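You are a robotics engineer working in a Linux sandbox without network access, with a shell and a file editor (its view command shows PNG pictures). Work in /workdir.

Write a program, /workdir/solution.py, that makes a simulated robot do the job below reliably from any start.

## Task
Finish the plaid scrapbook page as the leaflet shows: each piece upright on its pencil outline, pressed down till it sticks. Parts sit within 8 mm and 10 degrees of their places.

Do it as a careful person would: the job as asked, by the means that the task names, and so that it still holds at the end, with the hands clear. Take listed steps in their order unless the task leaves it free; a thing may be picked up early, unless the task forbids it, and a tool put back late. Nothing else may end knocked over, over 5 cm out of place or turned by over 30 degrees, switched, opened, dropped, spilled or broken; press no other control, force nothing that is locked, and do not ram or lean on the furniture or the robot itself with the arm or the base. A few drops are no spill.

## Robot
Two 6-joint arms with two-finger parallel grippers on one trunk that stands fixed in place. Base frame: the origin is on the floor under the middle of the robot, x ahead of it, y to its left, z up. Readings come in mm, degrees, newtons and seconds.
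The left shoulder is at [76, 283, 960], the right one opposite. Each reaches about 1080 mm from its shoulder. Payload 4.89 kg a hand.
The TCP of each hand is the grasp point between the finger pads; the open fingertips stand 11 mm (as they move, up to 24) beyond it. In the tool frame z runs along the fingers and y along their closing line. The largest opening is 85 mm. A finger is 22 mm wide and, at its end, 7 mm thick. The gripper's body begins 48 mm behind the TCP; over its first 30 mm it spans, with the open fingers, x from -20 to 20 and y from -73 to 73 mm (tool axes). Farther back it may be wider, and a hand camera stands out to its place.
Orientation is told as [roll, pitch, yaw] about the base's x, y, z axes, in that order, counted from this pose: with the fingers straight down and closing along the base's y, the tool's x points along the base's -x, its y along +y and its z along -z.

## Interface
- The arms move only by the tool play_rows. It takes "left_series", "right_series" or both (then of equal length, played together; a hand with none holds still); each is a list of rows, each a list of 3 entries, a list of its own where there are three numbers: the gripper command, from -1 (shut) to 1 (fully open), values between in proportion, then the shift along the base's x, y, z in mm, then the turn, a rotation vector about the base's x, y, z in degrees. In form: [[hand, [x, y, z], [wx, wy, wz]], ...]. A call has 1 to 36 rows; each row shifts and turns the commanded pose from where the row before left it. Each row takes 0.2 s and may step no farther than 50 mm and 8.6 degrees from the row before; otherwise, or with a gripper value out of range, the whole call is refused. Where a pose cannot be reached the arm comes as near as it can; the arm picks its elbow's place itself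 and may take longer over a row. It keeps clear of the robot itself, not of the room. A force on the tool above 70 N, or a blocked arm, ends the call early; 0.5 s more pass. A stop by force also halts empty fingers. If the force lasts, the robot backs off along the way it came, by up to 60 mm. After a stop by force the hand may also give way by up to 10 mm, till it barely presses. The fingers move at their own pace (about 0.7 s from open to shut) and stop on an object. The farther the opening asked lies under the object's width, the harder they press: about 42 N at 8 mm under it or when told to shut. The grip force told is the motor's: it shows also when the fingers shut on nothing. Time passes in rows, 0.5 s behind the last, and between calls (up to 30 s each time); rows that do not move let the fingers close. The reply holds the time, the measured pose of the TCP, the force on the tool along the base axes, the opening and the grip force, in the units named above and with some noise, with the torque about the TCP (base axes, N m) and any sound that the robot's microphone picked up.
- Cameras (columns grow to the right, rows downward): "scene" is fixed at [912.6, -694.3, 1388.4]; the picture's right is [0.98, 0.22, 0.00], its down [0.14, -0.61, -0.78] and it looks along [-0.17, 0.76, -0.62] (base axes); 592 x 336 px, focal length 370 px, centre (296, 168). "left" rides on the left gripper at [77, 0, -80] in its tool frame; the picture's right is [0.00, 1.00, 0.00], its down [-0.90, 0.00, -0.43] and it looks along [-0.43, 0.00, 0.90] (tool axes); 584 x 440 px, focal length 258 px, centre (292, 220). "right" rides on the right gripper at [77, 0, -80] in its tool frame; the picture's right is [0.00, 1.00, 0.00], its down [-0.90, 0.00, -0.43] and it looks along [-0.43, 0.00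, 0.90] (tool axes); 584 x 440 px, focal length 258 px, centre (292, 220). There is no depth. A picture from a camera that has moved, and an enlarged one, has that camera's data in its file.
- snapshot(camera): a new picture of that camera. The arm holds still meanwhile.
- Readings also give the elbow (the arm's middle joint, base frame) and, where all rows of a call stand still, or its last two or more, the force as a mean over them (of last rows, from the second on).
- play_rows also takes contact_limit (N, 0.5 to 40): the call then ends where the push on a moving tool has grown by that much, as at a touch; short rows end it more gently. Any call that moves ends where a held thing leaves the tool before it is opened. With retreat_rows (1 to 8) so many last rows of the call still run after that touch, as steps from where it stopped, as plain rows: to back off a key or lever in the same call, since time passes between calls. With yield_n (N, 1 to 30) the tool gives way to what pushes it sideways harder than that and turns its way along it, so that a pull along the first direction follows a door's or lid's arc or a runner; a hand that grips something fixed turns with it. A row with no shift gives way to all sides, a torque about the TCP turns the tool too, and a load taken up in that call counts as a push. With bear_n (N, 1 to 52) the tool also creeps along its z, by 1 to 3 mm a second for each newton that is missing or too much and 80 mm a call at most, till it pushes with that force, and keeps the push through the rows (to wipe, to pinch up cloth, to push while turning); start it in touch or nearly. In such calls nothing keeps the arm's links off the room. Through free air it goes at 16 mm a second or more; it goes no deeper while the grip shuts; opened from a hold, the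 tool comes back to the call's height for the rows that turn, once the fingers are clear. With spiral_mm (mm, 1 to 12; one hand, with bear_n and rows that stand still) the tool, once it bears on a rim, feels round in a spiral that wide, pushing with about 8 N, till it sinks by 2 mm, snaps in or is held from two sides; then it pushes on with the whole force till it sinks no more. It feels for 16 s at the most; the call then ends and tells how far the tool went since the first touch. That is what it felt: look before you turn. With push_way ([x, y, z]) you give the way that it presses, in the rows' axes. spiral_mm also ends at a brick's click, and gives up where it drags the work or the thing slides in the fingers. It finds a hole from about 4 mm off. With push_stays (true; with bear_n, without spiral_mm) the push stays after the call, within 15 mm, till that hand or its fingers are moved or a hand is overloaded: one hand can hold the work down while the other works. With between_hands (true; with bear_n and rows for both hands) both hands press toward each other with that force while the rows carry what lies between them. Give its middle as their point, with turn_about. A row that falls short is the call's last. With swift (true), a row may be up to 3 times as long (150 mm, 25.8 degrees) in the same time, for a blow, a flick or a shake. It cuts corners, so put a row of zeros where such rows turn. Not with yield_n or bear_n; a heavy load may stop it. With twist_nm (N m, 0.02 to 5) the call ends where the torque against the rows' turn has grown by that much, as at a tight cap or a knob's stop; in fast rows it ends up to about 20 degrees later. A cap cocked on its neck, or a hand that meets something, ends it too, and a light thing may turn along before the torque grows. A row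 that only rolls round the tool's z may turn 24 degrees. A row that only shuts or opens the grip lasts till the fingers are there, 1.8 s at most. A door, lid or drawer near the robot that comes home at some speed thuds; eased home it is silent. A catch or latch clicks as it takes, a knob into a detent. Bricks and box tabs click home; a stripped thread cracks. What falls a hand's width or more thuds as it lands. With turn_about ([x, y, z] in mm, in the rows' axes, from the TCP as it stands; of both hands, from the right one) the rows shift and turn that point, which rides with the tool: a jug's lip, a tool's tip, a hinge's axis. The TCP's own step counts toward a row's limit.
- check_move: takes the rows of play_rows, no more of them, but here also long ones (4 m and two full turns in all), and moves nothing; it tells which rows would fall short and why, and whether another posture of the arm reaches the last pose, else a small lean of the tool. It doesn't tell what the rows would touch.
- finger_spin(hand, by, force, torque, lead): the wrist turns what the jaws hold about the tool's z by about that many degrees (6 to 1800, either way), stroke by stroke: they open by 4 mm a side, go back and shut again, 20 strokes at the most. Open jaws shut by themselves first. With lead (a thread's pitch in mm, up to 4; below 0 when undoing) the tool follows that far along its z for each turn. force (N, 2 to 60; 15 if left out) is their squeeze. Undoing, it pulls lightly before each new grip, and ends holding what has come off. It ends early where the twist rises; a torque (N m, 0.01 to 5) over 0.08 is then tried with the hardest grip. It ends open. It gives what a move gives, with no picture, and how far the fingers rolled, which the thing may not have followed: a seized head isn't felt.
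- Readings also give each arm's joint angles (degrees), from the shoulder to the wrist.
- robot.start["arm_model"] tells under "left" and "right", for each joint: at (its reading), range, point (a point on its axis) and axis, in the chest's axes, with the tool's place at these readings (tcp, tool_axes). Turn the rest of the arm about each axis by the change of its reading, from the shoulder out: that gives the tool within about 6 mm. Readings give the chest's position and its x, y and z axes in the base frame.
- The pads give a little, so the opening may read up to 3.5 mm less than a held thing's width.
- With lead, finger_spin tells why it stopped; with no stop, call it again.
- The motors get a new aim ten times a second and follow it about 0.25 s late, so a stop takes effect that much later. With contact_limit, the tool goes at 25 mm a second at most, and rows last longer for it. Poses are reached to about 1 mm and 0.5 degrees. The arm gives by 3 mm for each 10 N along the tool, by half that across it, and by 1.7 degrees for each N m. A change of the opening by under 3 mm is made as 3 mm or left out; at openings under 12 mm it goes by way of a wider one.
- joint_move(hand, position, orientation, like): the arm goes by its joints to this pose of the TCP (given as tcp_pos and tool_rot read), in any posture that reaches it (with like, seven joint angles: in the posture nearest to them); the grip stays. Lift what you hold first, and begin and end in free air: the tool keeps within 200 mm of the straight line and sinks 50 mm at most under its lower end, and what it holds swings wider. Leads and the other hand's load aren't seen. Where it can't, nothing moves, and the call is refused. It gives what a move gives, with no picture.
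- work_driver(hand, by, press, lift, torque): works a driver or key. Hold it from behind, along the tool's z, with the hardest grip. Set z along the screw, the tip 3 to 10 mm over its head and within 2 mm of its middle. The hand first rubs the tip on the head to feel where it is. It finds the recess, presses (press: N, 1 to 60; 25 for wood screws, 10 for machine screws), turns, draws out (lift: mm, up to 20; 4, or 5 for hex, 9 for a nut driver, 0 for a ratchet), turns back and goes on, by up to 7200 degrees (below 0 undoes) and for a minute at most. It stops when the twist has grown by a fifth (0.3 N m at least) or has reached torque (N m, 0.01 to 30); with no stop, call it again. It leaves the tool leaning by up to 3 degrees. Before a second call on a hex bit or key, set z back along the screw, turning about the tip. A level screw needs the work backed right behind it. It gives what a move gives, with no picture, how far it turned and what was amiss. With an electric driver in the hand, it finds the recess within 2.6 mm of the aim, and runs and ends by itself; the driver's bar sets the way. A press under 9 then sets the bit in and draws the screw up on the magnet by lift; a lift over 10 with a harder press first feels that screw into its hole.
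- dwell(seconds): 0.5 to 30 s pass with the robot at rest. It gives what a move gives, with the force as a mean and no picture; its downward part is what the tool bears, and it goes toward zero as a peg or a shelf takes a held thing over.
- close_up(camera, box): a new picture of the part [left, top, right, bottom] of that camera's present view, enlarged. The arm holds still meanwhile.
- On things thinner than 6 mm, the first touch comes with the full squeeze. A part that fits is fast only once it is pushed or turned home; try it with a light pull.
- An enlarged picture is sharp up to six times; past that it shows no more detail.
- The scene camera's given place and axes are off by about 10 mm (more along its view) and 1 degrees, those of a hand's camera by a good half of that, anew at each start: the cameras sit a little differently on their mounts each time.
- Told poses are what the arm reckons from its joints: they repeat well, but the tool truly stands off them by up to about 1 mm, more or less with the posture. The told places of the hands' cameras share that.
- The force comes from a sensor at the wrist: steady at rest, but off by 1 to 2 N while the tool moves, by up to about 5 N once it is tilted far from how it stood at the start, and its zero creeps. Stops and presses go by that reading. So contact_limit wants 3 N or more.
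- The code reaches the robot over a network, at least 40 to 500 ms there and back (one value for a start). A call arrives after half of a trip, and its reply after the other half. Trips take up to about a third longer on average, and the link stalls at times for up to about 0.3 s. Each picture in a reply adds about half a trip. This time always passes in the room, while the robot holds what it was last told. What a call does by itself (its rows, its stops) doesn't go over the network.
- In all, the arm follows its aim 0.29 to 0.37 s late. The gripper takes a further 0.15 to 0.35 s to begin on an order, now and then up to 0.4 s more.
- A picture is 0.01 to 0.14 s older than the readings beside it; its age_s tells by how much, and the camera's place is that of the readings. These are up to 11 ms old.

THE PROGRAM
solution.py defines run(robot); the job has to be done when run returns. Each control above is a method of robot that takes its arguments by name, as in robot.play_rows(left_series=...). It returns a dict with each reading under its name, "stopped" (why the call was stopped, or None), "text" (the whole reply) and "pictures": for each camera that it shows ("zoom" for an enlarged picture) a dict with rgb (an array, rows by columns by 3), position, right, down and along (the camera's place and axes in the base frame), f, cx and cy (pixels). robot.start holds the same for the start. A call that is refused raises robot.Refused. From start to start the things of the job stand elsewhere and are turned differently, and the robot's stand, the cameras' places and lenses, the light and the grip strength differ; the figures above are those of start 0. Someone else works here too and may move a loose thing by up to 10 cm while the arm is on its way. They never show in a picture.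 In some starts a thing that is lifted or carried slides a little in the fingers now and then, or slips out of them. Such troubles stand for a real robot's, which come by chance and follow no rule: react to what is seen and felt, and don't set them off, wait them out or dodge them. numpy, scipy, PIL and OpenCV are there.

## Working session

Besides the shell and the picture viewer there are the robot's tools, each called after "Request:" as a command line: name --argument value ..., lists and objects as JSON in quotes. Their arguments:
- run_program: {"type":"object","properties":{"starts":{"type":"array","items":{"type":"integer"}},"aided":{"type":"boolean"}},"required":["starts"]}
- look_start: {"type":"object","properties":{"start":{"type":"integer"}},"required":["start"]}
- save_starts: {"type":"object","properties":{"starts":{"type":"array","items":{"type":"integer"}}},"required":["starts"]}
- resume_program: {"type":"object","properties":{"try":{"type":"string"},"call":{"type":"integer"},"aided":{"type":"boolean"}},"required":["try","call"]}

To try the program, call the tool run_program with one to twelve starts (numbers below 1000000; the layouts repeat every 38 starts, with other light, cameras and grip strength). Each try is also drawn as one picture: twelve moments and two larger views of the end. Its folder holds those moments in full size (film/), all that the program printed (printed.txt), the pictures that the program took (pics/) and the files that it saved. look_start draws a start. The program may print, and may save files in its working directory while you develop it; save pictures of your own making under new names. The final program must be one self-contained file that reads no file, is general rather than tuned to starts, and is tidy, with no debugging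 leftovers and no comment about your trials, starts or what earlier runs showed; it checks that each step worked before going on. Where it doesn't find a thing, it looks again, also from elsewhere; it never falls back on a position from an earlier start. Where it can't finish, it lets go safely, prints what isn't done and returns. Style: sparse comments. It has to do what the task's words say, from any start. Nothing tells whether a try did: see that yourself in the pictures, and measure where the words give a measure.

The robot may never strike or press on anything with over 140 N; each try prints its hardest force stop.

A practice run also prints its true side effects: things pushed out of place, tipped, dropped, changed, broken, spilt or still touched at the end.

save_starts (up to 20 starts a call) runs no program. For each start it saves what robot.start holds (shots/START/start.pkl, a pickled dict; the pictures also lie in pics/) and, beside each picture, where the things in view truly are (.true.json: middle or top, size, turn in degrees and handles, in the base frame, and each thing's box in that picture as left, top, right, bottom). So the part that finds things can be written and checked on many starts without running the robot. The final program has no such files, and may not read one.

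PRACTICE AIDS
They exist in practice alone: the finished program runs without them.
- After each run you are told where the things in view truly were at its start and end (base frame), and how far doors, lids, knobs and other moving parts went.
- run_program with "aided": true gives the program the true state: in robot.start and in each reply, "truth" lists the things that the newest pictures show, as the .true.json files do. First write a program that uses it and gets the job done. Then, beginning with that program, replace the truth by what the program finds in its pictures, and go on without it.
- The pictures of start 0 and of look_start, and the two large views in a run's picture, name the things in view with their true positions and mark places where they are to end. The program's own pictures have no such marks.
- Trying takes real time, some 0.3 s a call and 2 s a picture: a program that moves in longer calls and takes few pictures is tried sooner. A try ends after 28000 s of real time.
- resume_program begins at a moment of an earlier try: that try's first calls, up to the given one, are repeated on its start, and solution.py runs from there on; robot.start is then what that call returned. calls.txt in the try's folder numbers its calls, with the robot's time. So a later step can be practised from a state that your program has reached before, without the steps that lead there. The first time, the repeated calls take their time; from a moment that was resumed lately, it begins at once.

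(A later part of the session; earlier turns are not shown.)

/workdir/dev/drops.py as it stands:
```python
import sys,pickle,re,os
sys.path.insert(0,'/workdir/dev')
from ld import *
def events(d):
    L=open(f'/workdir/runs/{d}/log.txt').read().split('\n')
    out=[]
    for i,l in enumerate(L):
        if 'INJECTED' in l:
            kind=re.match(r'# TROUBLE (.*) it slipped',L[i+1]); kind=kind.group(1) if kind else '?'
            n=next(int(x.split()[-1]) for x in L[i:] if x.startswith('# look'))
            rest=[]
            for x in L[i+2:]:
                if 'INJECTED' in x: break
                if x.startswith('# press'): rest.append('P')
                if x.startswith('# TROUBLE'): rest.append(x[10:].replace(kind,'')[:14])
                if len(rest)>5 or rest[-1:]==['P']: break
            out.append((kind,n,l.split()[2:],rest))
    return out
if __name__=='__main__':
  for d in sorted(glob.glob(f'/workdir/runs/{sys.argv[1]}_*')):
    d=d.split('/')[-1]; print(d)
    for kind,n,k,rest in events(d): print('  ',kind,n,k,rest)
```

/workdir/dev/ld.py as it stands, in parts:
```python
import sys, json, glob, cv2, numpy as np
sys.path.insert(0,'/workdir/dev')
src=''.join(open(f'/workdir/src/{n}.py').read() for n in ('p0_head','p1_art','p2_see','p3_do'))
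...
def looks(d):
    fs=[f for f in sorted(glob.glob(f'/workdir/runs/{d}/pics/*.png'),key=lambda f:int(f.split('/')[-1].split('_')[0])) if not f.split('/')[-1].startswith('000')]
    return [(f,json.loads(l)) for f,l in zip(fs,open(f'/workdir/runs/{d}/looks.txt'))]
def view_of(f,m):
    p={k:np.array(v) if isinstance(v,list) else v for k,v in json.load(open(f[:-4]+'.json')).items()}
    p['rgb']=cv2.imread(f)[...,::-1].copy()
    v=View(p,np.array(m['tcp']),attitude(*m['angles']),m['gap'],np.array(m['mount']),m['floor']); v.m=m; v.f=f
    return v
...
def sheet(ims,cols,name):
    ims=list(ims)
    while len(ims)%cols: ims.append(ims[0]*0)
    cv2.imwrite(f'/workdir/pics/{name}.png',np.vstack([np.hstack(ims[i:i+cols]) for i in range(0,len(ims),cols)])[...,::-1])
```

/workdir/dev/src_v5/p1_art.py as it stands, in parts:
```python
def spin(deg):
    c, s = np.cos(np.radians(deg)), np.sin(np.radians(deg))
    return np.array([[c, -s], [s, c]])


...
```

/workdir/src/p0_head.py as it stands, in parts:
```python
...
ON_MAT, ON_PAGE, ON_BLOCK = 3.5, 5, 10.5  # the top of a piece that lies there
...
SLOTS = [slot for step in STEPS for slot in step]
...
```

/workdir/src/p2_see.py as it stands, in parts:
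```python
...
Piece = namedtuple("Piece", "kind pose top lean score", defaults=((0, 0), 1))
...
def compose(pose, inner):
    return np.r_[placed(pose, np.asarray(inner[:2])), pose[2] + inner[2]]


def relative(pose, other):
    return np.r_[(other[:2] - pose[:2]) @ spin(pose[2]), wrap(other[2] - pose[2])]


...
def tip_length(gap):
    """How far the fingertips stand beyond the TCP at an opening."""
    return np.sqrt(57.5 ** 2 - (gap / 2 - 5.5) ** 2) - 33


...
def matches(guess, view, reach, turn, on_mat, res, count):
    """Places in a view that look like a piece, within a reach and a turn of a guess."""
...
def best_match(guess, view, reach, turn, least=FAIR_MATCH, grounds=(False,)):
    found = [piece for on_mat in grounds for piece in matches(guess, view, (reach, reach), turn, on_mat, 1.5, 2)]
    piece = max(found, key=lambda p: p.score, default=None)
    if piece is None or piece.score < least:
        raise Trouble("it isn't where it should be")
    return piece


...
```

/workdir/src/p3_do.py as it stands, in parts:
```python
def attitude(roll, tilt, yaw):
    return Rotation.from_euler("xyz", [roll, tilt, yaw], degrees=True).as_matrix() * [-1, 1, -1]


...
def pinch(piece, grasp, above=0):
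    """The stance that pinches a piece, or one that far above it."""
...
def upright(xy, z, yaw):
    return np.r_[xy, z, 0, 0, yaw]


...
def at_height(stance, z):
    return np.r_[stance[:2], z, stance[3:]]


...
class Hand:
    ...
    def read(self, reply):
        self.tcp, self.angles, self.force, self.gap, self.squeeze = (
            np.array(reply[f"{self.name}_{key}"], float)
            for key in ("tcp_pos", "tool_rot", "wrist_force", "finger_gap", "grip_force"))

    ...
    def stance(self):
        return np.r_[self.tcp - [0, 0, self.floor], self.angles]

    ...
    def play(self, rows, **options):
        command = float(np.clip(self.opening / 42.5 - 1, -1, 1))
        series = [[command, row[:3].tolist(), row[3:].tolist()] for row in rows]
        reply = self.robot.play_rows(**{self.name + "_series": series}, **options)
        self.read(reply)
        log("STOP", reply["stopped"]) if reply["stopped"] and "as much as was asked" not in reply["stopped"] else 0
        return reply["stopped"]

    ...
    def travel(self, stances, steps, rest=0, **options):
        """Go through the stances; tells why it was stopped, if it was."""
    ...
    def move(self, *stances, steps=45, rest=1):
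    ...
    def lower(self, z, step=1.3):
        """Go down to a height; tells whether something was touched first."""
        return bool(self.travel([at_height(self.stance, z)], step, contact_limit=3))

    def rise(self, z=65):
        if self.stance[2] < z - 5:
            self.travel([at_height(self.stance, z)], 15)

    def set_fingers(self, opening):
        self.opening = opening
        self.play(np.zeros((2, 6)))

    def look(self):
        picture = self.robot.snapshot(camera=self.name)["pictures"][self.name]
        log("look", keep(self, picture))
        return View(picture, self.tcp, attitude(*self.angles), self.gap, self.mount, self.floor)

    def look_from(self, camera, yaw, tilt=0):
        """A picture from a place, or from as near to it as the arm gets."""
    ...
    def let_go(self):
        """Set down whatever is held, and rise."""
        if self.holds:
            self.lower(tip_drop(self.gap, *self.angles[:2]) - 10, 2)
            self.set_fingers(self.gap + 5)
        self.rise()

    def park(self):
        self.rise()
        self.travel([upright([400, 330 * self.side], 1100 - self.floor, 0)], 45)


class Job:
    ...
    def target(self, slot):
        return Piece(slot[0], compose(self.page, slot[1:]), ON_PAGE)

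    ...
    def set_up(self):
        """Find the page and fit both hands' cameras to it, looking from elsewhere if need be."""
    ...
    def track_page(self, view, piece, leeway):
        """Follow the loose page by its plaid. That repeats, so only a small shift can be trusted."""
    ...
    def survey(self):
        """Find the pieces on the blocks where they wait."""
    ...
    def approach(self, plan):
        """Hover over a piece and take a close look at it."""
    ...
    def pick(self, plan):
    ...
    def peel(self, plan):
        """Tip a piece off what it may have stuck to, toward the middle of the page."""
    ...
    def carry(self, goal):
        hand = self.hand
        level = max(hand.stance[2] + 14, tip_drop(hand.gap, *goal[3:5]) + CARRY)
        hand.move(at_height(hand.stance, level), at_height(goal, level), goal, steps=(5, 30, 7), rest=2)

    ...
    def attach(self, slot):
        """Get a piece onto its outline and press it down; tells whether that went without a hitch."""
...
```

Request:
run_program --starts '[31,33,34]' --aided true

```text
start 31: the program ran to its end; ended at 1428 s after 593 calls; force stops 0; side effects: none; picture: runs/040_start31/film.png
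truly, at the start (base frame, mm): chipboard bauble middle [601.0, 254.0, 755.0], turned -45.0 degrees; striped ornament middle [527.0, 180.0, 755.0], turned -45.0 degrees; chipboard bell middle [453.0, 106.0, 755.0], turned -45.0 degrees; chipboard bow middle [647.0, 201.0, 755.0], turned -45.0 degrees; chipboard bow middle [576.0, 131.0, 755.0], turned -45.0 degrees; chipboard bow middle [505.0, 60.0, 755.0], turned -45.0 degrees; matted snapshot middle [509.0, 304.0, 755.0], turned -45.0 degrees; matted snapshot middle [407.0, 202.0, 755.0], turned -45.0 degrees; title banner middle [1008.0, -145.0, 755.0], turned -45.0 degrees; letter j tile middle [969.0, -233.0, 755.0], turned -45.0 degrees; letter u tile middle [877.0, -141.0, 755.0], turned -45.0 degrees; letter l tile middle [1015.0, -279.0, 755.0], turned -45.0 degrees; letter y tile middle [923.0, -187.0, 755.0], turned -45.0 degrees; date tag middle [824.0, -237.0, 755.0], turned -45.0 degrees; snowflake disc middle [891.0, -304.0, 755.0], turned -45.0 degrees; snowflake disc middle [939.0, -352.0, 755.0], turned -45.0 degrees
truly, at the end (base frame, mm): chipboard bauble middle [744.0, -21.0, 750.0], turned -45.0 degrees; striped ornament middle [734.0, -102.0, 750.0], turned -45.0 degrees; chipboard bell middle [606.0, 68.0, 753.0], turned -44.0 degrees; chipboard bow middle [780.0, 15.0, 750.0], turned -45.0 degrees; chipboard bow middle [770.0, -65.0, 750.0], turned -46.0 degrees; chipboard bow middle [842.0, -60.0, 750.0], turned -46.0 degrees; matted snapshot middle [705.0, 130.0, 750.0], turned -40.0 degrees; matted snapshot middle [749.0, 76.0, 750.0], turned -49.0 degrees; title banner middle [674.0, 49.0, 750.0], turned -45.0 degrees; letter j tile middle [602.0, 54.0, 757.0], turned -45.0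 degrees; letter u tile middle [877.0, -141.0, 755.0], turned -45.0 degrees; letter l tile middle [655.0, 2.0, 750.0], turned -46.0 degrees; letter y tile middle [923.0, -187.0, 755.0], turned -45.0 degrees; date tag middle [824.0, -237.0, 755.0], turned -45.0 degrees; snowflake disc middle [891.0, -304.0, 755.0], turned -45.0 degrees; snowflake disc middle [939.0, -352.0, 755.0], turned -45.0 degrees
tree snapshot: it slipped out of the fingers
wreath snapshot: it slipped out of the fingers
bell: it slipped out of the fingers
bow: it slipped out of the fingers
bow: it slipped out of the fingers
banner: it slipped out of the fingers
banner: the fingers missed it
banner: it isn't where it should be
letter L: it slipped out of the fingers
letter J: it slipped out of the fingers
letter J: the right hand didn't get where it was sent
letter J: the left hand didn't get where it was sent
letter J: the left hand didn't get where it was sent
letter J: the left hand didn't get where it was sent
letter J: the left hand didn't get where it was sent
stopping: the letter J couldn't be put in place
Not done: letter Y, letter U, letter J, disc, disc, tag

start 33: the program ran to its end; ended at 972 s after 475 calls; force stops 0; side effects: none; picture: runs/040_start33/film.png
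truly, at the start (base frame, mm): chipboard bauble middle [566.0, 290.0, 755.0], turned -45.0 degrees; striped ornament middle [492.0, 216.0, 755.0], turned -45.0 degrees; chipboard bell middle [417.0, 141.0, 755.0], turned -45.0 degrees; chipboard bow middle [611.0, 237.0, 755.0], turned -45.0 degrees; chipboard bow middle [541.0, 166.0, 755.0], turned -45.0 degrees; chipboard bow middle [470.0, 95.0, 755.0], turned -45.0 degrees; matted snapshot middle [474.0, 339.0, 755.0], turned -45.0 degrees; matted snapshot middle [371.0, 237.0, 755.0], turned -45.0 degrees; title banner middle [972.0, -110.0, 755.0], turned -45.0 degrees; letter j tile middle [933.0, -198.0, 755.0], turned -45.0 degrees; letter u tile middle [841.0, -106.0, 755.0], turned -45.0 degrees; letter l tile middle [979.0, -244.0, 755.0], turned -45.0 degrees; letter y tile middle [887.0, -152.0, 755.0], turned -45.0 degrees; date tag middle [788.0, -202.0, 755.0], turned -45.0 degrees; snowflake disc middle [856.0, -269.0, 755.0], turned -45.0 degrees; snowflake disc middle [904.0, -317.0, 755.0], turned -45.0 degrees
truly, at the end (base frame, mm): chipboard bauble middle [710.0, 15.0, 750.0], turned -45.0 degrees; striped ornament middle [701.0, -65.0, 750.0], turned -45.0 degrees; chipboard bell middle [776.0, -57.0, 750.0], turned -45.0 degrees; chipboard bow middle [746.0, 52.0, 751.0], turned -45.0 degrees; chipboard bow middle [736.0, -28.0, 750.0], turned -45.0 degrees; chipboard bow middle [809.0, -24.0, 750.0], turned -45.0 degrees; matted snapshot middle [670.0, 166.0, 750.0], turned -40.0 degrees; matted snapshot middle [714.0, 112.0, 750.0], turned -49.0 degrees; title banner middle [640.0, 85.0, 750.0], turned -45.0 degrees; letter j tile middle [570.0, 91.0, 750.0], turned -45.0 degrees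; letter u tile middle [596.0, 65.0, 750.0], turned -45.0 degrees; letter l tile middle [621.0, 38.0, 751.0], turned -46.0 degrees; letter y tile middle [647.0, 13.0, 750.0], turned -45.0 degrees; date tag middle [552.0, 13.0, 750.0], turned -42.0 degrees; snowflake disc middle [616.0, -64.0, 750.0], turned -45.0 degrees; snowflake disc middle [691.0, -139.0, 751.0], turned -45.0 degrees
tree snapshot: it slipped out of the fingers
striped ornament: it slipped out of the fingers
bauble: it slipped out of the fingers
bow: it slipped out of the fingers
letter L: it slipped out of the fingers
letter Y: it slipped out of the fingers
tag: it slipped out of the fingers
All pieces are pressed down on their outlines.

start 34: the program ran to its end; ended at 959 s after 527 calls; force stops 0; side effects: none; picture: runs/040_start34/film.png
truly, at the start (base frame, mm): chipboard bauble middle [566.0, 219.0, 755.0], turned -45.0 degrees; striped ornament middle [492.0, 145.0, 755.0], turned -45.0 degrees; chipboard bell middle [417.0, 71.0, 755.0], turned -45.0 degrees; chipboard bow middle [611.0, 166.0, 755.0], turned -45.0 degrees; chipboard bow middle [541.0, 95.0, 755.0], turned -45.0 degrees; chipboard bow middle [470.0, 25.0, 755.0], turned -45.0 degrees; matted snapshot middle [474.0, 269.0, 755.0], turned -45.0 degrees; matted snapshot middle [371.0, 166.0, 755.0], turned -45.0 degrees; title banner middle [972.0, -180.0, 755.0], turned -45.0 degrees; letter j tile middle [933.0, -269.0, 755.0], turned -45.0 degrees; letter u tile middle [841.0, -177.0, 755.0], turned -45.0 degrees; letter l tile middle [979.0, -315.0, 755.0], turned -45.0 degrees; letter y tile middle [887.0, -223.0, 755.0], turned -45.0 degrees; date tag middle [788.0, -272.0, 755.0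], turned -45.0 degrees; snowflake disc middle [856.0, -339.0, 755.0], turned -45.0 degrees; snowflake disc middle [904.0, -388.0, 755.0], turned -45.0 degrees
truly, at the end (base frame, mm): chipboard bauble middle [711.0, -58.0, 750.0], turned -45.0 degrees; striped ornament middle [701.0, -137.0, 750.0], turned -46.0 degrees; chipboard bell middle [777.0, -131.0, 750.0], turned -45.0 degrees; chipboard bow middle [747.0, -21.0, 750.0], turned -45.0 degrees; chipboard bow middle [738.0, -100.0, 750.0], turned -45.0 degrees; chipboard bow middle [810.0, -96.0, 750.0], turned -45.0 degrees; matted snapshot middle [672.0, 94.0, 750.0], turned -40.0 degrees; matted snapshot middle [716.0, 39.0, 750.0], turned -49.0 degrees; title banner middle [642.0, 12.0, 750.0], turned -45.0 degrees; letter j tile middle [934.0, -269.0, 755.0], turned -45.0 degrees; letter u tile middle [596.0, -8.0, 755.0], turned -45.0 degrees; letter l tile middle [623.0, -35.0, 750.0], turned -45.0 degrees; letter y tile middle [590.0, -20.0, 750.0], turned -45.0 degrees; date tag middle [789.0, -272.0, 755.0], turned -45.0 degrees; snowflake disc middle [856.0, -340.0, 755.0], turned -45.0 degrees; snowflake disc middle [904.0, -388.0, 755.0], turned -45.0 degrees
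tree snapshot: it slipped out of the fingers
bell: it slipped out of the fingers
bauble: it slipped out of the fingers
banner: it slipped out of the fingers
banner: the fingers missed it
letter Y: it slipped out of the fingers
letter U: it slipped out of the fingers
letter U: it wasn't pressed flat
letter U: it wasn't pressed flat
letter U: it wasn't pressed flat
letter U: it wasn't pressed flat
letter U: it wasn't pressed flat
stopping: the letter U couldn't be put in place
Not done: letter U, letter J, disc, disc, tag
```

```bash
cd /workdir; python3 dev/drops.py 040
```

```text
040_start31
   tree snapshot 19 ['9', '16'] ['P']
   wreath snapshot 30 ['12', '20'] ['P']
   bell 41 ['16', '22'] ['P']
   bow 61 ['5', '18'] [' it slipped ou', 'P']
   banner 88 ['9', '20'] [' the fingers m', " it isn't wher", 'P']
   letter L 114 ['11', '23'] ['P']
   letter J 125 ['10', '24'] [' the right han', ' the left hand', ' the left hand', ' the left hand', ' the left hand']
040_start33
   tree snapshot 19 ['4', '17'] ['P']
   striped ornament 36 ['7', '19'] ['P']
   bauble 47 ['14', '19'] ['P']
   bow 61 ['4', '18'] ['P']
   letter L 81 ['9', '24'] ['P']
   letter Y 92 ['6', '18'] ['P']
   tag 115 ['5', '18'] ['P']
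040_start34
   tree snapshot 19 ['12', '17'] ['P']
   bell 33 ['13', '22'] ['P']
   bauble 47 ['13', '19'] ['P']
   banner 67 ['6', '21'] [' the fingers m', 'P']
   letter Y 88 ['10', '18'] ['P']
   letter U 99 ['12', '19'] ['P']
```

```bash
cd /workdir; f(){ grep -v -e '^# review' runs/$1/log.txt | sed -n "/$2/,\$p" | cut -c1-190 | tr '\n' '|' | sed 's/|# look /, /g' | tr '|' '\n' | head -$3; }; f 040_start31 'INJECTED 10 24' 14; echo; f 040_start34 'INJECTED 12 19' 22; echo; f 040_start31 'INJECTED 9 20' 20;  echo; f 040_start34 'INJECTED 6 21' 12
```

```text
# INJECTED 10 24
# TROUBLE letter J it slipped out of the fingers, 125, 126, 127
# sighted letter J 0.9 [127.3  -6.7   0.5], 128, 129, 130
# measured letter J 0.95 [ 806.8 -106.3  -44.8] 10.15 [-0.2 -0.2], 131
# letter J right (0, 0, 0, 29.0, 180, 0, 4.0, 0) 45.0 seen 0.96 [127.1  -6.3   0.2] [-0.1  0.1 -0. ]
# grip 28.8 18.0 low 0.06 [ 0.5 -0.2  0.2], 132
# page 0.85 [0.5 0.1 0. ]
# held 0.95 [-0.2  0.7 -0.3]
# down 7.37 [ 0.6 -0.5  1.9] False, 133
# page 0.86 [-0.1 -0.2  0. ]
# lying 0.94 [ 0.1 -4.5 -0.4]
# MISS [0.8 0.4 4.1 0.1 0.8 0. ] (213.38270133429273, 165.1328066244453) (211.06333119567205, 165.17412679000276) [-0.5 -1.1  7.8]
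# MISS [1.  0.5 3.8 0.1 0.5 0. ] (211.86643662846188, 165.15703028749653) (211.06333119567205, 165.17412679000276) [ 0.2  0.1 14.6]
# TROUBLE letter J the right hand didn't get where it was sent, 134, 135, 136

# INJECTED 12 19
# TROUBLE letter U it slipped out of the fingers, 99, 100, 101
# sighted letter U 0.83 [-24.2 -25.1   0.1], 102, 103, 104
# measured letter U 0.89 [651.7 -46.7 -44.6] 10.81 [-2.3 -1.5], 105
# letter U right (0, 0, 0, 29.0, 0, 0, 4.0, 0) 45.0 seen 0.89 [-23.7 -24.6   0.5] [ 0.1  0.2 -0. ]
# grip 28.7 15.4 low -0.72 [-0.4  0.9  0.1], 106
# page 0.87 [ 0.2 -0.1  0.1]
# held 0.91 [-0.4  0.2 -0.2]
# down 7.33 [-1.   0.7  2.9] True, 107
# page 0.88 [-0.1 -0.2  0. ]
# lying 0.85 [-0.3  3.5 -0.4]
# press [-6.1 -2.8 24.7] 9.53
# press [-4.9 -2.1 26.3] 9.34
# TROUBLE letter U it wasn't pressed flat, 108, 109, 110
# sighted letter U 0.83 [-94.5 -37.7   1.3], 111, 112, 113
# measured letter U 0.89 [593.6  -5.5 -44.6] 10.91 [-2.  -1.5], 114
# letter U left (9, 0, 90, 38.0, 180, 0, 4.0, 0) 54.0 seen 0.89 [-93.8 -37.6   0.9] [ 0.4 -0.3  0.3]
# grip 38.0 17.2 low 0.55 [-0.1 -0.3  0.2], 115
# page 0.9 [ 0.4 -0.4  0.1]
# held 0.87 [ 0.1  1.1 -0.9]
# down 5.77 [0.3 0.1 1.3] False, 116
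# page 0.87 [-0.2 -0.1 -0. ]

# INJECTED 9 20
# TROUBLE banner it slipped out of the fingers, 88, 89, 90
# sighted banner 0.61 [123.6  68.9   1.1], 91, 92, 93
# measured banner 0.85 [856.  -50.2 -43.5] 8.76 [-15.2  14.9], 94
# banner left (45, 0, 90, 26.0, 0, 25, 2.0, 0) 42.0 seen 0.67 [122.9  69.1   1.4] [-0.1  0.4 -0.2]
# grip 20.8 0.0 low -0.26 [-1.8  2.4  0.2]
# TROUBLE banner the fingers missed it, 95, 96, 97
# sighted banner 0.6 [125.   68.9  -6.4], 98, 99, 100
# measured banner 0.86 [857.  -50.  -51.1] 8.36 [-13.7  16.8], 101
# banner right (-45, 0, 90, 26.00978809484994, 180, 0, 7.397918592336685, 21.65831395483373) 42.01 seen 0.84 [124.2  69.1  -6.1] [0.1 0.1 0. ]
# grip 26.4 18.8 low 0.34 [ 0.2 -0.4  0. ], 102
# TROUBLE banner it isn't where it should be, 103, 104, 105
# sighted banner 0.59 [124.4  68.6  -6.3], 106, 107, 108
# measured banner 0.85 [856.9 -50.3 -51.1] 8.82 [-13.3  16.4], 109
# banner left (0, 0, 90, 26.475952934431913, 0, 15, 4.380407542684958, -10.550860505162042) 42.48 seen 0.75 [123.5  69.3  -6.1] [-0.2  0.5 -0. ]
# grip 26.0 18.6 low 0.57 [-0.8  1.2 -0.4], 110
# page 0.78 [-0.5 -0.1  0.1]
# held 0.79 [ 0.2 -0.  -0. ]
# down 5.91 [-0.5 -0.2  0.9] True, 111
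# page 0.88 [ 0.2  0.5 -0. ]

# INJECTED 6 21
# TROUBLE banner it slipped out of the fingers, 67, 68, 69
# sighted banner 0.73 [216.8  84.2   0.3], 70, 71, 72
# measured banner 0.87 [ 898.7 -137.4  -44.9] 3.29 [-3.4  3. ], 73
# banner right (0, 0, 90, 26.0, 180, 0, 4.0, 0) 42.0 seen 0.86 [214.5  87.5   0.5] [-0.9  0.4  0.4]
# grip 21.2 0.4 low -1.55 [0.  0.5 2.8]
# TROUBLE banner the fingers missed it, 74, 75, 76
# sighted banner 0.74 [216.7  80.7   0.9], 77, 78, 79
# measured banner 0.87 [ 896.6 -139.5  -44.3] 3.37 [-1.7  1.2], 80
# banner right (25, 0, 90, 26.0, 180, 0, 4.0, 0) 42.0 seen 0.89 [214.9  84.1   0.8] [-0.4  0.1  0.1]
# grip 26.1 18.2 low -0.0 [-0.3  0.1  0. ], 81
# page 0.93 [-0.  -0.3 -0.1]
```

```bash
cd /workdir; cat > dev/e13.py <<'EOF'


def roll_off(job, plan, push, angle=10):
    piece, grasp, hand = plan.piece, plan.grasp, plan.hand
    downhill = spin(piece.pose[2] + grasp.closing)[:, 0]
    downhill *= np.copysign(1, downhill @ (job.page - piece.pose)[:2])
    stances = []
    for a in np.linspace(0, angle, 6):
        lift = grasp.width / 2 * np.sin(np.radians(a)) - push
        stances.append(pinch(piece._replace(top=piece.top + lift, lean=a * spin(90) @ downhill), grasp))
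    hand.travel(stances, 5, rest=1)
    return hand.force.copy()


def run(robot):
    job = Job(robot)
    job.set_up()
    job.survey()
    base = SLOTS[2]
    job.attach(base)
    slot = SLOTS[11]
    plan = job.plan(slot, [])
    plan = job.approach(plan)
    hand, grasp = plan.hand, plan.grasp
    job.pick(plan)
    rng = np.random.default_rng(1)
    pressed = False
    for h, how in TRIALS:
        try:
            spot = Piece(slot[0], compose(job.target(base).pose, [*rng.uniform(-5, 5, 2), 0]), 10)
            if not pressed:
                job.carry(pinch(spot, grasp, h))
                hand.set_fingers(hand.gap + 6)
            pressed = False
            hand.opening = grasp.width + 12
            hand.move(pinch(spot, grasp, 35), rest=2)
            view = hand.look()
            lying = best_match(spot, view, 15, 30)
            job.track_page(view, lying, 12); p0 = job.page.copy()
            plan = plan._replace(piece=lying)
            job.pick(plan)
            s = hand.stance
            d = np.r_[spin(job.page[2])[:, 0] * 4, 1.5, 0, 0, 0]
            hand.move(at_height(s, s[2] + 1.5), s + d, steps=2, rest=2)
            job.track_page(hand.look(), lying, 12)
            moved = relative(p0, job.page)
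            bonded = np.hypot(*moved[:2]) > 1.8
            hand.move(s + d * [0, 0, 1, 0, 0, 0], s, steps=2)
            f = None
            if bonded:
                f = job.peel(plan) if how == "peel" else roll_off(job, plan, how)
            job.carry(pinch(lying._replace(pose=compose(lying.pose, [-60, 0, 0])), grasp, 12))
            view = hand.look()
            job.track_page(view, lying, 12)
            found = matches(job.target(base), view, (8, 8), 15, False, 1.5, 2)
            there = any(p.score > .6 for p in found)
            print(h, how, "bonded" if bonded else "free", moved.round(1), f, "lower stays" if there else "LOWER GONE", flush=True)
            if not there:
                job.carry(pinch(lying, grasp, 3))
                hand.lower(hand.stance[2] - 5)
                hand.set_fingers(hand.gap + 6)
                hand.rise(50)
                hand.set_fingers(0)
                above = upright(lying.pose[:2], hand.stance[2], hand.angles[2])
                hand.move(above, at_height(above, tip_length(0) + 12), steps=(30, 9))
                hand.play(np.zeros((6, 6)), bear_n=25)
                hand.rise()
                pressed = True
                print("   pressed the stack")
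        except Trouble as t:
            print("trouble", t); break
    job.hand.let_go(); job.hand.park()


TRIALS = [(h, 1.5) for h in (1, 3, 3, 6, 6, 10, 10, 16, 16, 16, 16, 16)] + [(16, 0)] * 4 + [(16, "peel")] * 3 + [(16, 1.5)] * 2
EOF
cat src/p0_head.py src/p1_art.py src/p2_see.py src/p3_do.py src/p9_log.py dev/e13.py > solution.py; python3 -m py_compile solution.py
```

```text
(no output)
```

Request:
run_program --starts '[34]' --aided true

```text
start 34: the program ran to its end; ended at 708 s after 446 calls; force stops 0; side effects: none; picture: runs/041_start34/film.png
truly, at the start (base frame, mm): chipboard bauble middle [566.0, 219.0, 755.0], turned -45.0 degrees; striped ornament middle [492.0, 145.0, 755.0], turned -45.0 degrees; chipboard bell middle [417.0, 71.0, 755.0], turned -45.0 degrees; chipboard bow middle [611.0, 166.0, 755.0], turned -45.0 degrees; chipboard bow middle [541.0, 95.0, 755.0], turned -45.0 degrees; chipboard bow middle [470.0, 25.0, 755.0], turned -45.0 degrees; matted snapshot middle [474.0, 269.0, 755.0], turned -45.0 degrees; matted snapshot middle [371.0, 166.0, 755.0], turned -45.0 degrees; title banner middle [972.0, -180.0, 755.0], turned -45.0 degrees; letter j tile middle [933.0, -269.0, 755.0], turned -45.0 degrees; letter u tile middle [841.0, -177.0, 755.0], turned -45.0 degrees; letter l tile middle [979.0, -315.0, 755.0], turned -45.0 degrees; letter y tile middle [887.0, -223.0, 755.0], turned -45.0 degrees; date tag middle [788.0, -272.0, 755.0], turned -45.0 degrees; snowflake disc middle [856.0, -339.0, 755.0], turned -45.0 degrees; snowflake disc middle [904.0, -388.0, 755.0], turned -45.0 degrees
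truly, at the end (base frame, mm): chipboard bauble middle [566.0, 219.0, 755.0], turned -45.0 degrees; striped ornament middle [492.0, 145.0, 755.0], turned -45.0 degrees; chipboard bell middle [779.0, -132.0, 750.0], turned -45.0 degrees; chipboard bow middle [612.0, 166.0, 755.0], turned -45.0 degrees; chipboard bow middle [541.0, 95.0, 755.0], turned -45.0 degrees; chipboard bow middle [471.0, 25.0, 755.0], turned -45.0 degrees; matted snapshot middle [474.0, 269.0, 755.0], turned -45.0 degrees; matted snapshot middle [372.0, 166.0, 755.0], turned -45.0 degrees; title banner middle [973.0, -180.0, 755.0], turned -45.0 degrees; letter j tile middle [934.0, -269.0, 755.0], turned -45.0 degrees; letter u tile middle [781.0, -126.0, 756.0], turned -46.0 degrees; letter l tile middle [980.0, -314.0, 755.0], turned -45.0 degrees; letter y tile middle [888.0, -223.0, 755.0], turned -45.0 degrees; date tag middle [789.0, -272.0, 755.0], turned -45.0 degrees; snowflake disc middle [856.0, -339.0, 755.0], turned -45.0 degrees; snowflake disc middle [904.0, -387.0, 755.0], turned -45.0 degrees
1 1.5 free [-0.2  0.1 -0. ] None LOWER GONE
   pressed the stack
3 1.5 free [-0.2 -0.4 -0. ] None LOWER GONE
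   pressed the stack
3 1.5 free [ 0.6 -0.1 -0.1] None LOWER GONE
   pressed the stack
6 1.5 free [ 0. -0. -0.] None LOWER GONE
   pressed the stack
6 1.5 free [-0.3  0.2  0. ] None LOWER GONE
   pressed the stack
10 1.5 free [-0.4 -0.6 -0.2] None LOWER GONE
   pressed the stack
10 1.5 free [ 0.4 -0.5 -0.1] None LOWER GONE
   pressed the stack
16 1.5 free [-0.1 -0.1 -0.1] None LOWER GONE
   pressed the stack
16 1.5 free [ 1.2 -0.2 -0.1] None LOWER GONE
   pressed the stack
16 1.5 free [-0.3 -0.2 -0.1] None LOWER GONE
   pressed the stack
16 1.5 free [ 0.1  0.4 -0.1] None LOWER GONE
   pressed the stack
16 1.5 free [ 0. -0.  0.] None LOWER GONE
   pressed the stack
16 0 free [-0.1 -0.2 -0. ] None LOWER GONE
   pressed the stack
16 0 free [-0.1  0.5 -0. ] None LOWER GONE
   pressed the stack
16 0 free [ 0.1 -0.4  0.1] None LOWER GONE
   pressed the stack
16 0 free [ 0.4 -0.1  0. ] None LOWER GONE
   pressed the stack
16 peel free [ 0.8 -0.7 -0.1] None LOWER GONE
   pressed the stack
16 peel free [ 1.5 -0.3 -0.1] None LOWER GONE
   pressed the stack
16 peel free [-0.2 -0.4 -0.1] None LOWER GONE
   pressed the stack
16 1.5 free [ 0.1 -0.3 -0.1] None LOWER GONE
   pressed the stack
16 1.5 free [0.1 0.  0. ] None LOWER GONE
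   pressed the stack
```

```bash
cd /workdir; cat > dev/t15.py <<'EOF'
import sys; sys.path.insert(0,'/workdir/dev')
from ld import *
d=sys.argv[1]; L=looks(d); ims=[]
for n in sys.argv[2:]:
    v=view_of(*L[int(n)-1]); im=v.picture['rgb'][100:400,140:440].copy(); cv2.putText(im,n,(4,20),0,.7,(255,255,0),2); ims.append(im)
sheet(ims,4,'top'); print(len(L))
EOF
python3 dev/t15.py 041_start34 22 23 24 27 30 45 46 48
```

```text
84
```

View /workdir/pics/top.png

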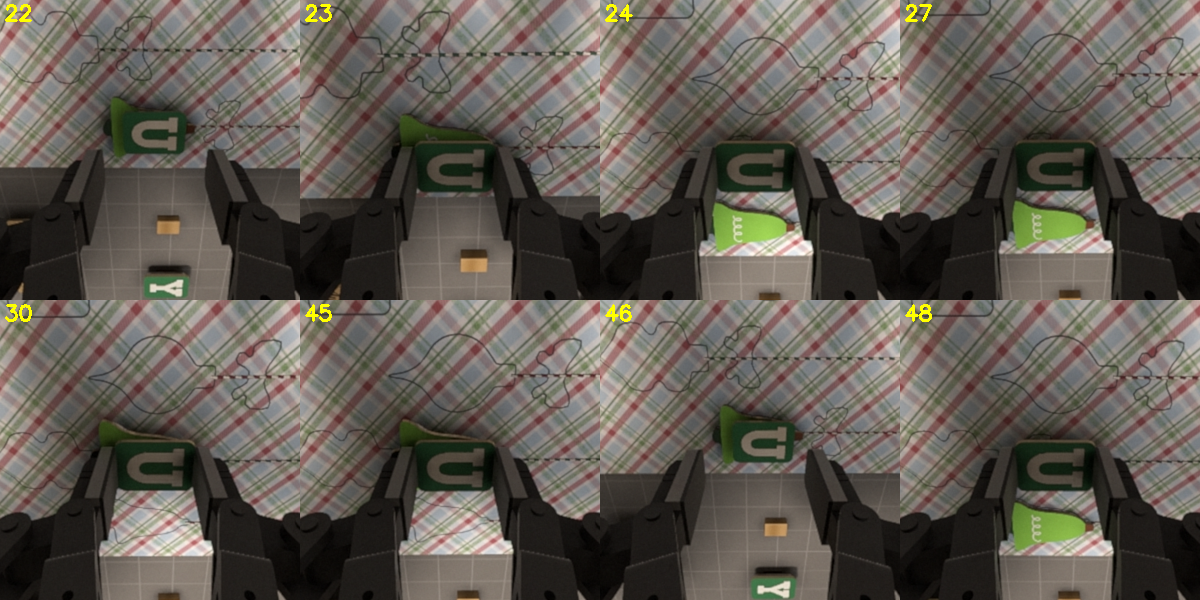

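```bash
cd /workdir; python3 - <<'EOF'
s=open('dev/e13.py').read()
i=s.index('    pressed = False\n    for h, how'); 
s=s[:i]+'''
    def press_stack(lying):
        hand.rise(50)
        hand.set_fingers(0)
        above = upright(lying.pose[:2], hand.stance[2], hand.angles[2])
        hand.move(above, at_height(above, tip_length(0) + 12), steps=(30, 9))
        hand.play(np.zeros((6, 6)), bear_n=25)
        hand.rise()

    def take(spot, how):
        hand.opening = grasp.width + 12
        hand.move(pinch(spot, grasp, 35), rest=2)
        view = hand.look()
        lying = best_match(spot, view, 15, 30)
        job.track_page(view, lying, 12); p0 = job.page.copy()
        p = plan._replace(piece=lying)
        job.pick(p)
        f = None if how == "lift" else job.peel(p) if how == "peel" else roll_off(job, p, how)
        away = pinch(lying, grasp, 12)
        away[:2] -= 50 * attitude(*away[3:])[:2, 0]
        job.carry(away)
        view = hand.look()
        job.track_page(view, lying, 12)
        there = any(q.score > .6 for q in matches(job.target(base), view, (8, 8), 15, False, 1.5, 2))
        print("  ", how, f, "page", relative(p0, job.page).round(1), "lower stays" if there else "LOWER GONE", flush=True)
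        return lying, there

    for h, how in TRIALS:
        try:
            spot = Piece(slot[0], compose(job.target(base).pose, [*rng.uniform(-7, 7, 2), 0]), 10)
            job.carry(pinch(spot, grasp, h or 1))
            hand.set_fingers(hand.gap + 6)
            print("drop", h, end="")
            if not h:
                press_stack(spot)
            lying, there = take(spot, how)
            for _ in range(3):
                if not there:
                    job.carry(pinch(lying, grasp, 3))
                    hand.lower(hand.stance[2] - 5)
                    hand.set_fingers(hand.gap + 6)
                    press_stack(lying)
                    lying, there = take(lying, 1.5)
        except Trouble as t:
            print("trouble", t); break
    job.hand.let_go(); job.hand.park()


TRIALS = [(h, "lift") for h in (2, 2, 4, 4, 4, 8, 8, 8, 16, 16, 16)] + [(0, 1.5)] * 5 + [(0, "lift")] * 3 + [(0, 0)] * 2
'''
open('dev/e13.py','w').write(s)
EOF
cat src/p0_head.py src/p1_art.py src/p2_see.py src/p3_do.py src/p9_log.py dev/e13.py > solution.py; python3 -m py_compile solution.py
```

```text
(no output)
```

Request:
run_program --starts '[34]' --aided true

```text
start 34: the program ran to its end; ended at 289 s after 163 calls; force stops 0; side effects: none; picture: runs/042_start34/film.png
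truly, at the start (base frame, mm): chipboard bauble middle [566.0, 219.0, 755.0], turned -45.0 degrees; striped ornament middle [492.0, 145.0, 755.0], turned -45.0 degrees; chipboard bell middle [417.0, 71.0, 755.0], turned -45.0 degrees; chipboard bow middle [611.0, 166.0, 755.0], turned -45.0 degrees; chipboard bow middle [541.0, 95.0, 755.0], turned -45.0 degrees; chipboard bow middle [470.0, 25.0, 755.0], turned -45.0 degrees; matted snapshot middle [474.0, 269.0, 755.0], turned -45.0 degrees; matted snapshot middle [371.0, 166.0, 755.0], turned -45.0 degrees; title banner middle [972.0, -180.0, 755.0], turned -45.0 degrees; letter j tile middle [933.0, -269.0, 755.0], turned -45.0 degrees; letter u tile middle [841.0, -177.0, 755.0], turned -45.0 degrees; letter l tile middle [979.0, -315.0, 755.0], turned -45.0 degrees; letter y tile middle [887.0, -223.0, 755.0], turned -45.0 degrees; date tag middle [788.0, -272.0, 755.0], turned -45.0 degrees; snowflake disc middle [856.0, -339.0, 755.0], turned -45.0 degrees; snowflake disc middle [904.0, -388.0, 755.0], turned -45.0 degrees
truly, at the end (base frame, mm): chipboard bauble middle [566.0, 219.0, 755.0], turned -45.0 degrees; striped ornament middle [492.0, 145.0, 755.0], turned -45.0 degrees; chipboard bell middle [772.0, -124.0, 750.0], turned -46.0 degrees; chipboard bow middle [612.0, 166.0, 755.0], turned -45.0 degrees; chipboard bow middle [541.0, 95.0, 755.0], turned -45.0 degrees; chipboard bow middle [470.0, 25.0, 755.0], turned -45.0 degrees; matted snapshot middle [474.0, 269.0, 755.0], turned -45.0 degrees; matted snapshot middle [371.0, 166.0, 755.0], turned -45.0 degrees; title banner middle [972.0, -180.0, 755.0], turned -45.0 degrees; letter j tile middle [934.0, -269.0, 755.0], turned -45.0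 degrees; letter u tile middle [807.0, -152.0, 750.0], turned -44.0 degrees; letter l tile middle [980.0, -315.0, 755.0], turned -45.0 degrees; letter y tile middle [888.0, -223.0, 755.0], turned -45.0 degrees; date tag middle [789.0, -272.0, 755.0], turned -45.0 degrees; snowflake disc middle [856.0, -339.0, 755.0], turned -45.0 degrees; snowflake disc middle [904.0, -387.0, 755.0], turned -45.0 degrees
drop 2   lift None page [-0.  -0.3  0.1] LOWER GONE
   1.5 [0.1 0.3 4.2] page [-0.3  0.2  0.1] LOWER GONE
   1.5 [-0.2  0.1  3.2] page [-0.9 -0.2  0. ] LOWER GONE
   1.5 [1.2 0.3 1.6] page [-0.4 -0.3  0. ] LOWER GONE
drop 2   lift None page [-0.2  0.2  0. ] LOWER GONE
   1.5 [-0.7  0.2  4.6] page [-0.1 -0.3 -0. ] LOWER GONE
trouble it slipped out of the fingers
```

```bash
cd /workdir; python3 dev/t15.py 042_start34 22 23 25 27 29 31 32 33
```

```text
34
```

View /workdir/pics/top.png

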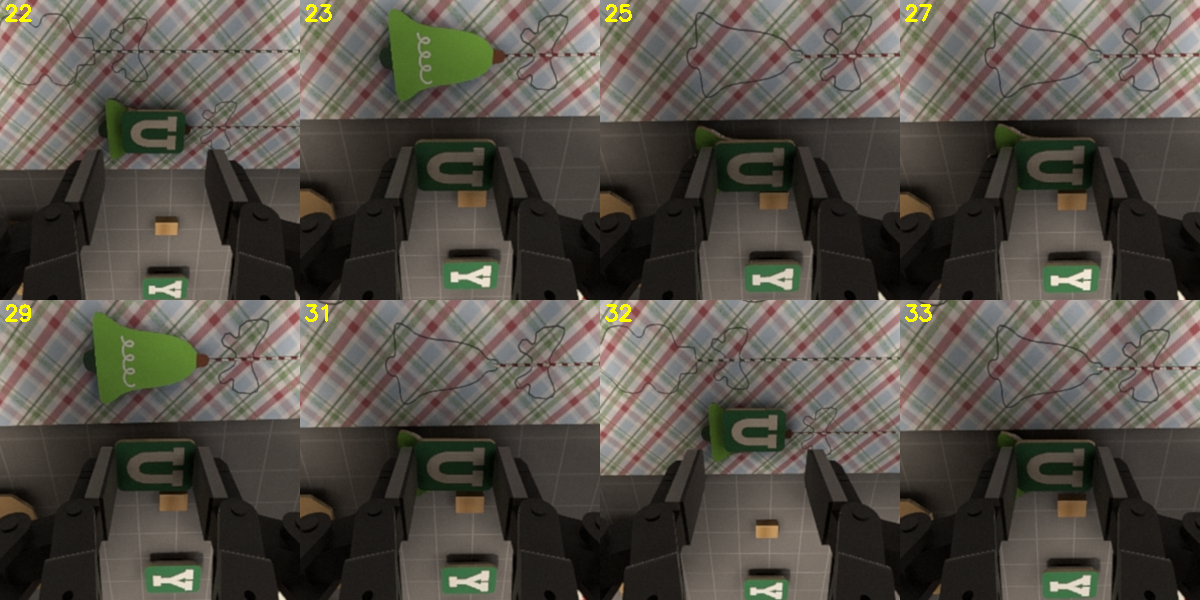

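```bash
cd /workdir; cat > dev/e14.py <<'EOF'


def run(robot):
    job = Job(robot)
    job.set_up()
    job.survey()
    rng = np.random.default_rng(2)
    for slot, low_kind, heights in ((SLOTS[11], "letter Y", (2, 3, 3, 4, 4, 6, 6, 10, 10, 16, 16)), (SLOTS[0], "bauble", (2, 2, 3, 3, 4, 6, 10, 10))):
        try:
            plan = job.approach(job.plan(slot, []))
            home, hand, grasp = plan.piece, plan.hand, plan.grasp
            low = next(p for p in job.loose if p.kind == low_kind)
            job.pick(plan)
            for h in heights:
                spot = Piece(slot[0], np.r_[low.pose[:2] + rng.uniform(-3, 3, 2), home.pose[2]], low.top + 4.6)
                job.carry(pinch(spot, grasp, h))
                hand.set_fingers(hand.gap + 6)
                hand.opening = grasp.width + 12
                hand.move(pinch(spot, grasp, 35), rest=2)
                lying = best_match(spot._replace(top=low.top + 5), hand.look(), 15, 30)
                job.pick(plan._replace(piece=lying))
                away = pinch(lying, grasp, 20)
                away[:2] -= 70 * attitude(*away[3:])[:2, 0]
                job.carry(away)
                found = [q for q in matches(low, hand.look(), (12, 12), 20, False, 1.5, 2) if q.score > .6]
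                print(slot[0], "drop", h, "lower stays" if found else "LOWER GONE", flush=True)
                if found:
                    low = max(found, key=lambda q: q.score)
                    continue
                start, end = (pinch(Piece(slot[0], compose(home.pose, [0, y, 0]), 12.5), grasp) for y in (-65, 30))
                job.carry(start)
                forces = []
                for k in np.linspace(0, 1, 7)[1:]:
                    hand.travel([start + (end - start) * k], 4)
                    forces.append(round(float(np.hypot(*hand.force[:2])), 1))
                print("   scrape", forces, hand.holds)
                away = at_height(end, 70)
                job.carry(away)
                guess = Piece(low.kind, compose(home.pose, [0, -45, 0]), ON_MAT)
                view = hand.look_from(np.r_[guess.pose[:2], 170], hand.angles[2], 25)
                low = best_match(guess, view, 35, 90)
                print("   lower at", relative(home.pose, low.pose).round(), round(low.score, 2))
            job.carry(pinch(home, grasp, 1))
            hand.set_fingers(hand.gap + 6)
            hand.rise()
        except Trouble as t:
            print("trouble", t); job.hand.let_go()
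    job.hand.park()
EOF
cat src/p0_head.py src/p1_art.py src/p2_see.py src/p3_do.py src/p9_log.py dev/e14.py > solution.py; python3 -m py_compile solution.py
```

```text
(no output)
```

Request:
run_program --starts '[34]' --aided true

```text
start 34: the program ran to its end; ended at 354 s after 202 calls; force stops 0; side effects: lay u is still touched; picture: runs/043_start34/film.png
truly, at the start (base frame, mm): chipboard bauble middle [566.0, 219.0, 755.0], turned -45.0 degrees; striped ornament middle [492.0, 145.0, 755.0], turned -45.0 degrees; chipboard bell middle [417.0, 71.0, 755.0], turned -45.0 degrees; chipboard bow middle [611.0, 166.0, 755.0], turned -45.0 degrees; chipboard bow middle [541.0, 95.0, 755.0], turned -45.0 degrees; chipboard bow middle [470.0, 25.0, 755.0], turned -45.0 degrees; matted snapshot middle [474.0, 269.0, 755.0], turned -45.0 degrees; matted snapshot middle [371.0, 166.0, 755.0], turned -45.0 degrees; title banner middle [972.0, -180.0, 755.0], turned -45.0 degrees; letter j tile middle [933.0, -269.0, 755.0], turned -45.0 degrees; letter u tile middle [841.0, -177.0, 755.0], turned -45.0 degrees; letter l tile middle [979.0, -315.0, 755.0], turned -45.0 degrees; letter y tile middle [887.0, -223.0, 755.0], turned -45.0 degrees; date tag middle [788.0, -272.0, 755.0], turned -45.0 degrees; snowflake disc middle [856.0, -339.0, 755.0], turned -45.0 degrees; snowflake disc middle [904.0, -388.0, 755.0], turned -45.0 degrees
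truly, at the end (base frame, mm): striped ornament middle [517.0, 174.0, 755.0], turned -45.0 degrees; chipboard bell middle [443.0, 100.0, 755.0], turned -45.0 degrees; chipboard bow middle [637.0, 194.0, 755.0], turned -45.0 degrees; chipboard bow middle [566.0, 124.0, 755.0], turned -45.0 degrees; chipboard bow middle [495.0, 53.0, 755.0], turned -45.0 degrees; matted snapshot middle [458.0, 256.0, 754.0], turned -43.0 degrees; matted snapshot middle [397.0, 195.0, 755.0], turned -45.0 degrees; title banner middle [996.0, -154.0, 755.0], turned -45.0 degrees; letter j tile middle [957.0, -242.0, 755.0], turned -45.0 degrees; letter u tile middle [388.0, -310.0, 1058.0], turned -70.0 degrees; letter l tile middle [1003.0, -288.0, 755.0], turned -45.0 degrees; letter y tile middle [797.0, -214.0, 761.0], turned -43.0 degrees; date tag middle [815.0, -242.0, 756.0], turned -45.0 degrees; snowflake disc middle [879.0, -312.0, 755.0], turned -45.0 degrees; snowflake disc middle [927.0, -360.0, 755.0], turned -45.0 degrees
letter U drop 2 lower stays
letter U drop 3 lower stays
letter U drop 3 lower stays
letter U drop 4 LOWER GONE
   scrape [0.3, 0.7, 0.5, 0.2, 0.5, 0.3] True
   lower at [ -0. -23.  -0.] 0.96
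letter U drop 4 LOWER GONE
   scrape [6.9, 0.4, 0.5, 4.8, 0.2, 0.2] True
   lower at [ 2. -1.  1.] 0.96
letter U drop 6 lower stays
letter U drop 6 lower stays
letter U drop 10 lower stays
letter U drop 10 LOWER GONE
trouble the right hand didn't get where it was sent
tree snapshot drop 2 lower stays
tree snapshot drop 2 lower stays
tree snapshot drop 3 LOWER GONE
   scrape [1.6, 4.1, 4.1, 0.1, 0.3, 0.4] True
trouble it isn't where it should be
```

```bash
cd /workdir; grep -v look runs/043_start34/log.txt | cut -c1-200 | sed -n 11,18p; python3 - <<'EOF'
import json
L=[json.loads(l) for l in open('/workdir/runs/043_start34/looks.txt')]
print([(m['n'],m['hand'][0],m['gap']) for m in L[33:44]])
EOF
ls runs/043_start34/film; python3 - <<'EOF'
import cv2
im=cv2.imread('/workdir/runs/043_start34/film.png'); print(im.shape); cv2.imwrite('/workdir/pics/top.png',im[600:])
EOF
```

```text
# grip 38.0 17.5 low -0.46 [0.3 0.2 3. ]
# grip 38.0 18.1 low -0.76 [-0.4  0.6  2.3]
# grip 38.9 15.5 low -0.96 [ 0.  -0.3  2.5]
# MISS [ 0.4 -0.6  6.8  0.  -0.2 -0.5] (164.11231904046895, 50.27531828601669) (164.55461179865085, 49.77271078282317) [-4.5 -0.4 13.4]
# MISS [ 0.5 -0.7  6.  -0.3 -0.2 -0. ] (162.98149974375883, 49.830046916840125) (164.55461179865085, 49.77271078282317) [-5.2 -2.1 24.7]
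# tree snapshot left (0, 8, 0, 57.0, 0, 0, 4.0, 0) 73.0 seen 0.84 [-372.5   80.6    2.1] [-2.6  5.5  2.2]
# grip 56.8 17.7 low 0.15 [0.5 0.6 0.5]
# grip 56.8 17.7 low -0.25 [-0.1  0.1  0.4]
[(34, 'r', 38.0), (35, 'r', 49.9), (36, 'r', 38.0), (37, 'r', 49.9), (38, 'r', 38.3), (39, 'l', 73.1), (40, 'l', 69.3), (41, 'l', 56.8), (42, 'l', 69.3), (43, 'l', 57.1), (44, 'l', 69.3)]
00_0s.png
01_19s.png
02_39s.png
03_61s.png
04_101s.png
05_122s.png
06_156s.png
07_185s.png
08_220s.png
09_259s.png
10_305s.png
11_354s.png
(1000, 1280, 3)
```

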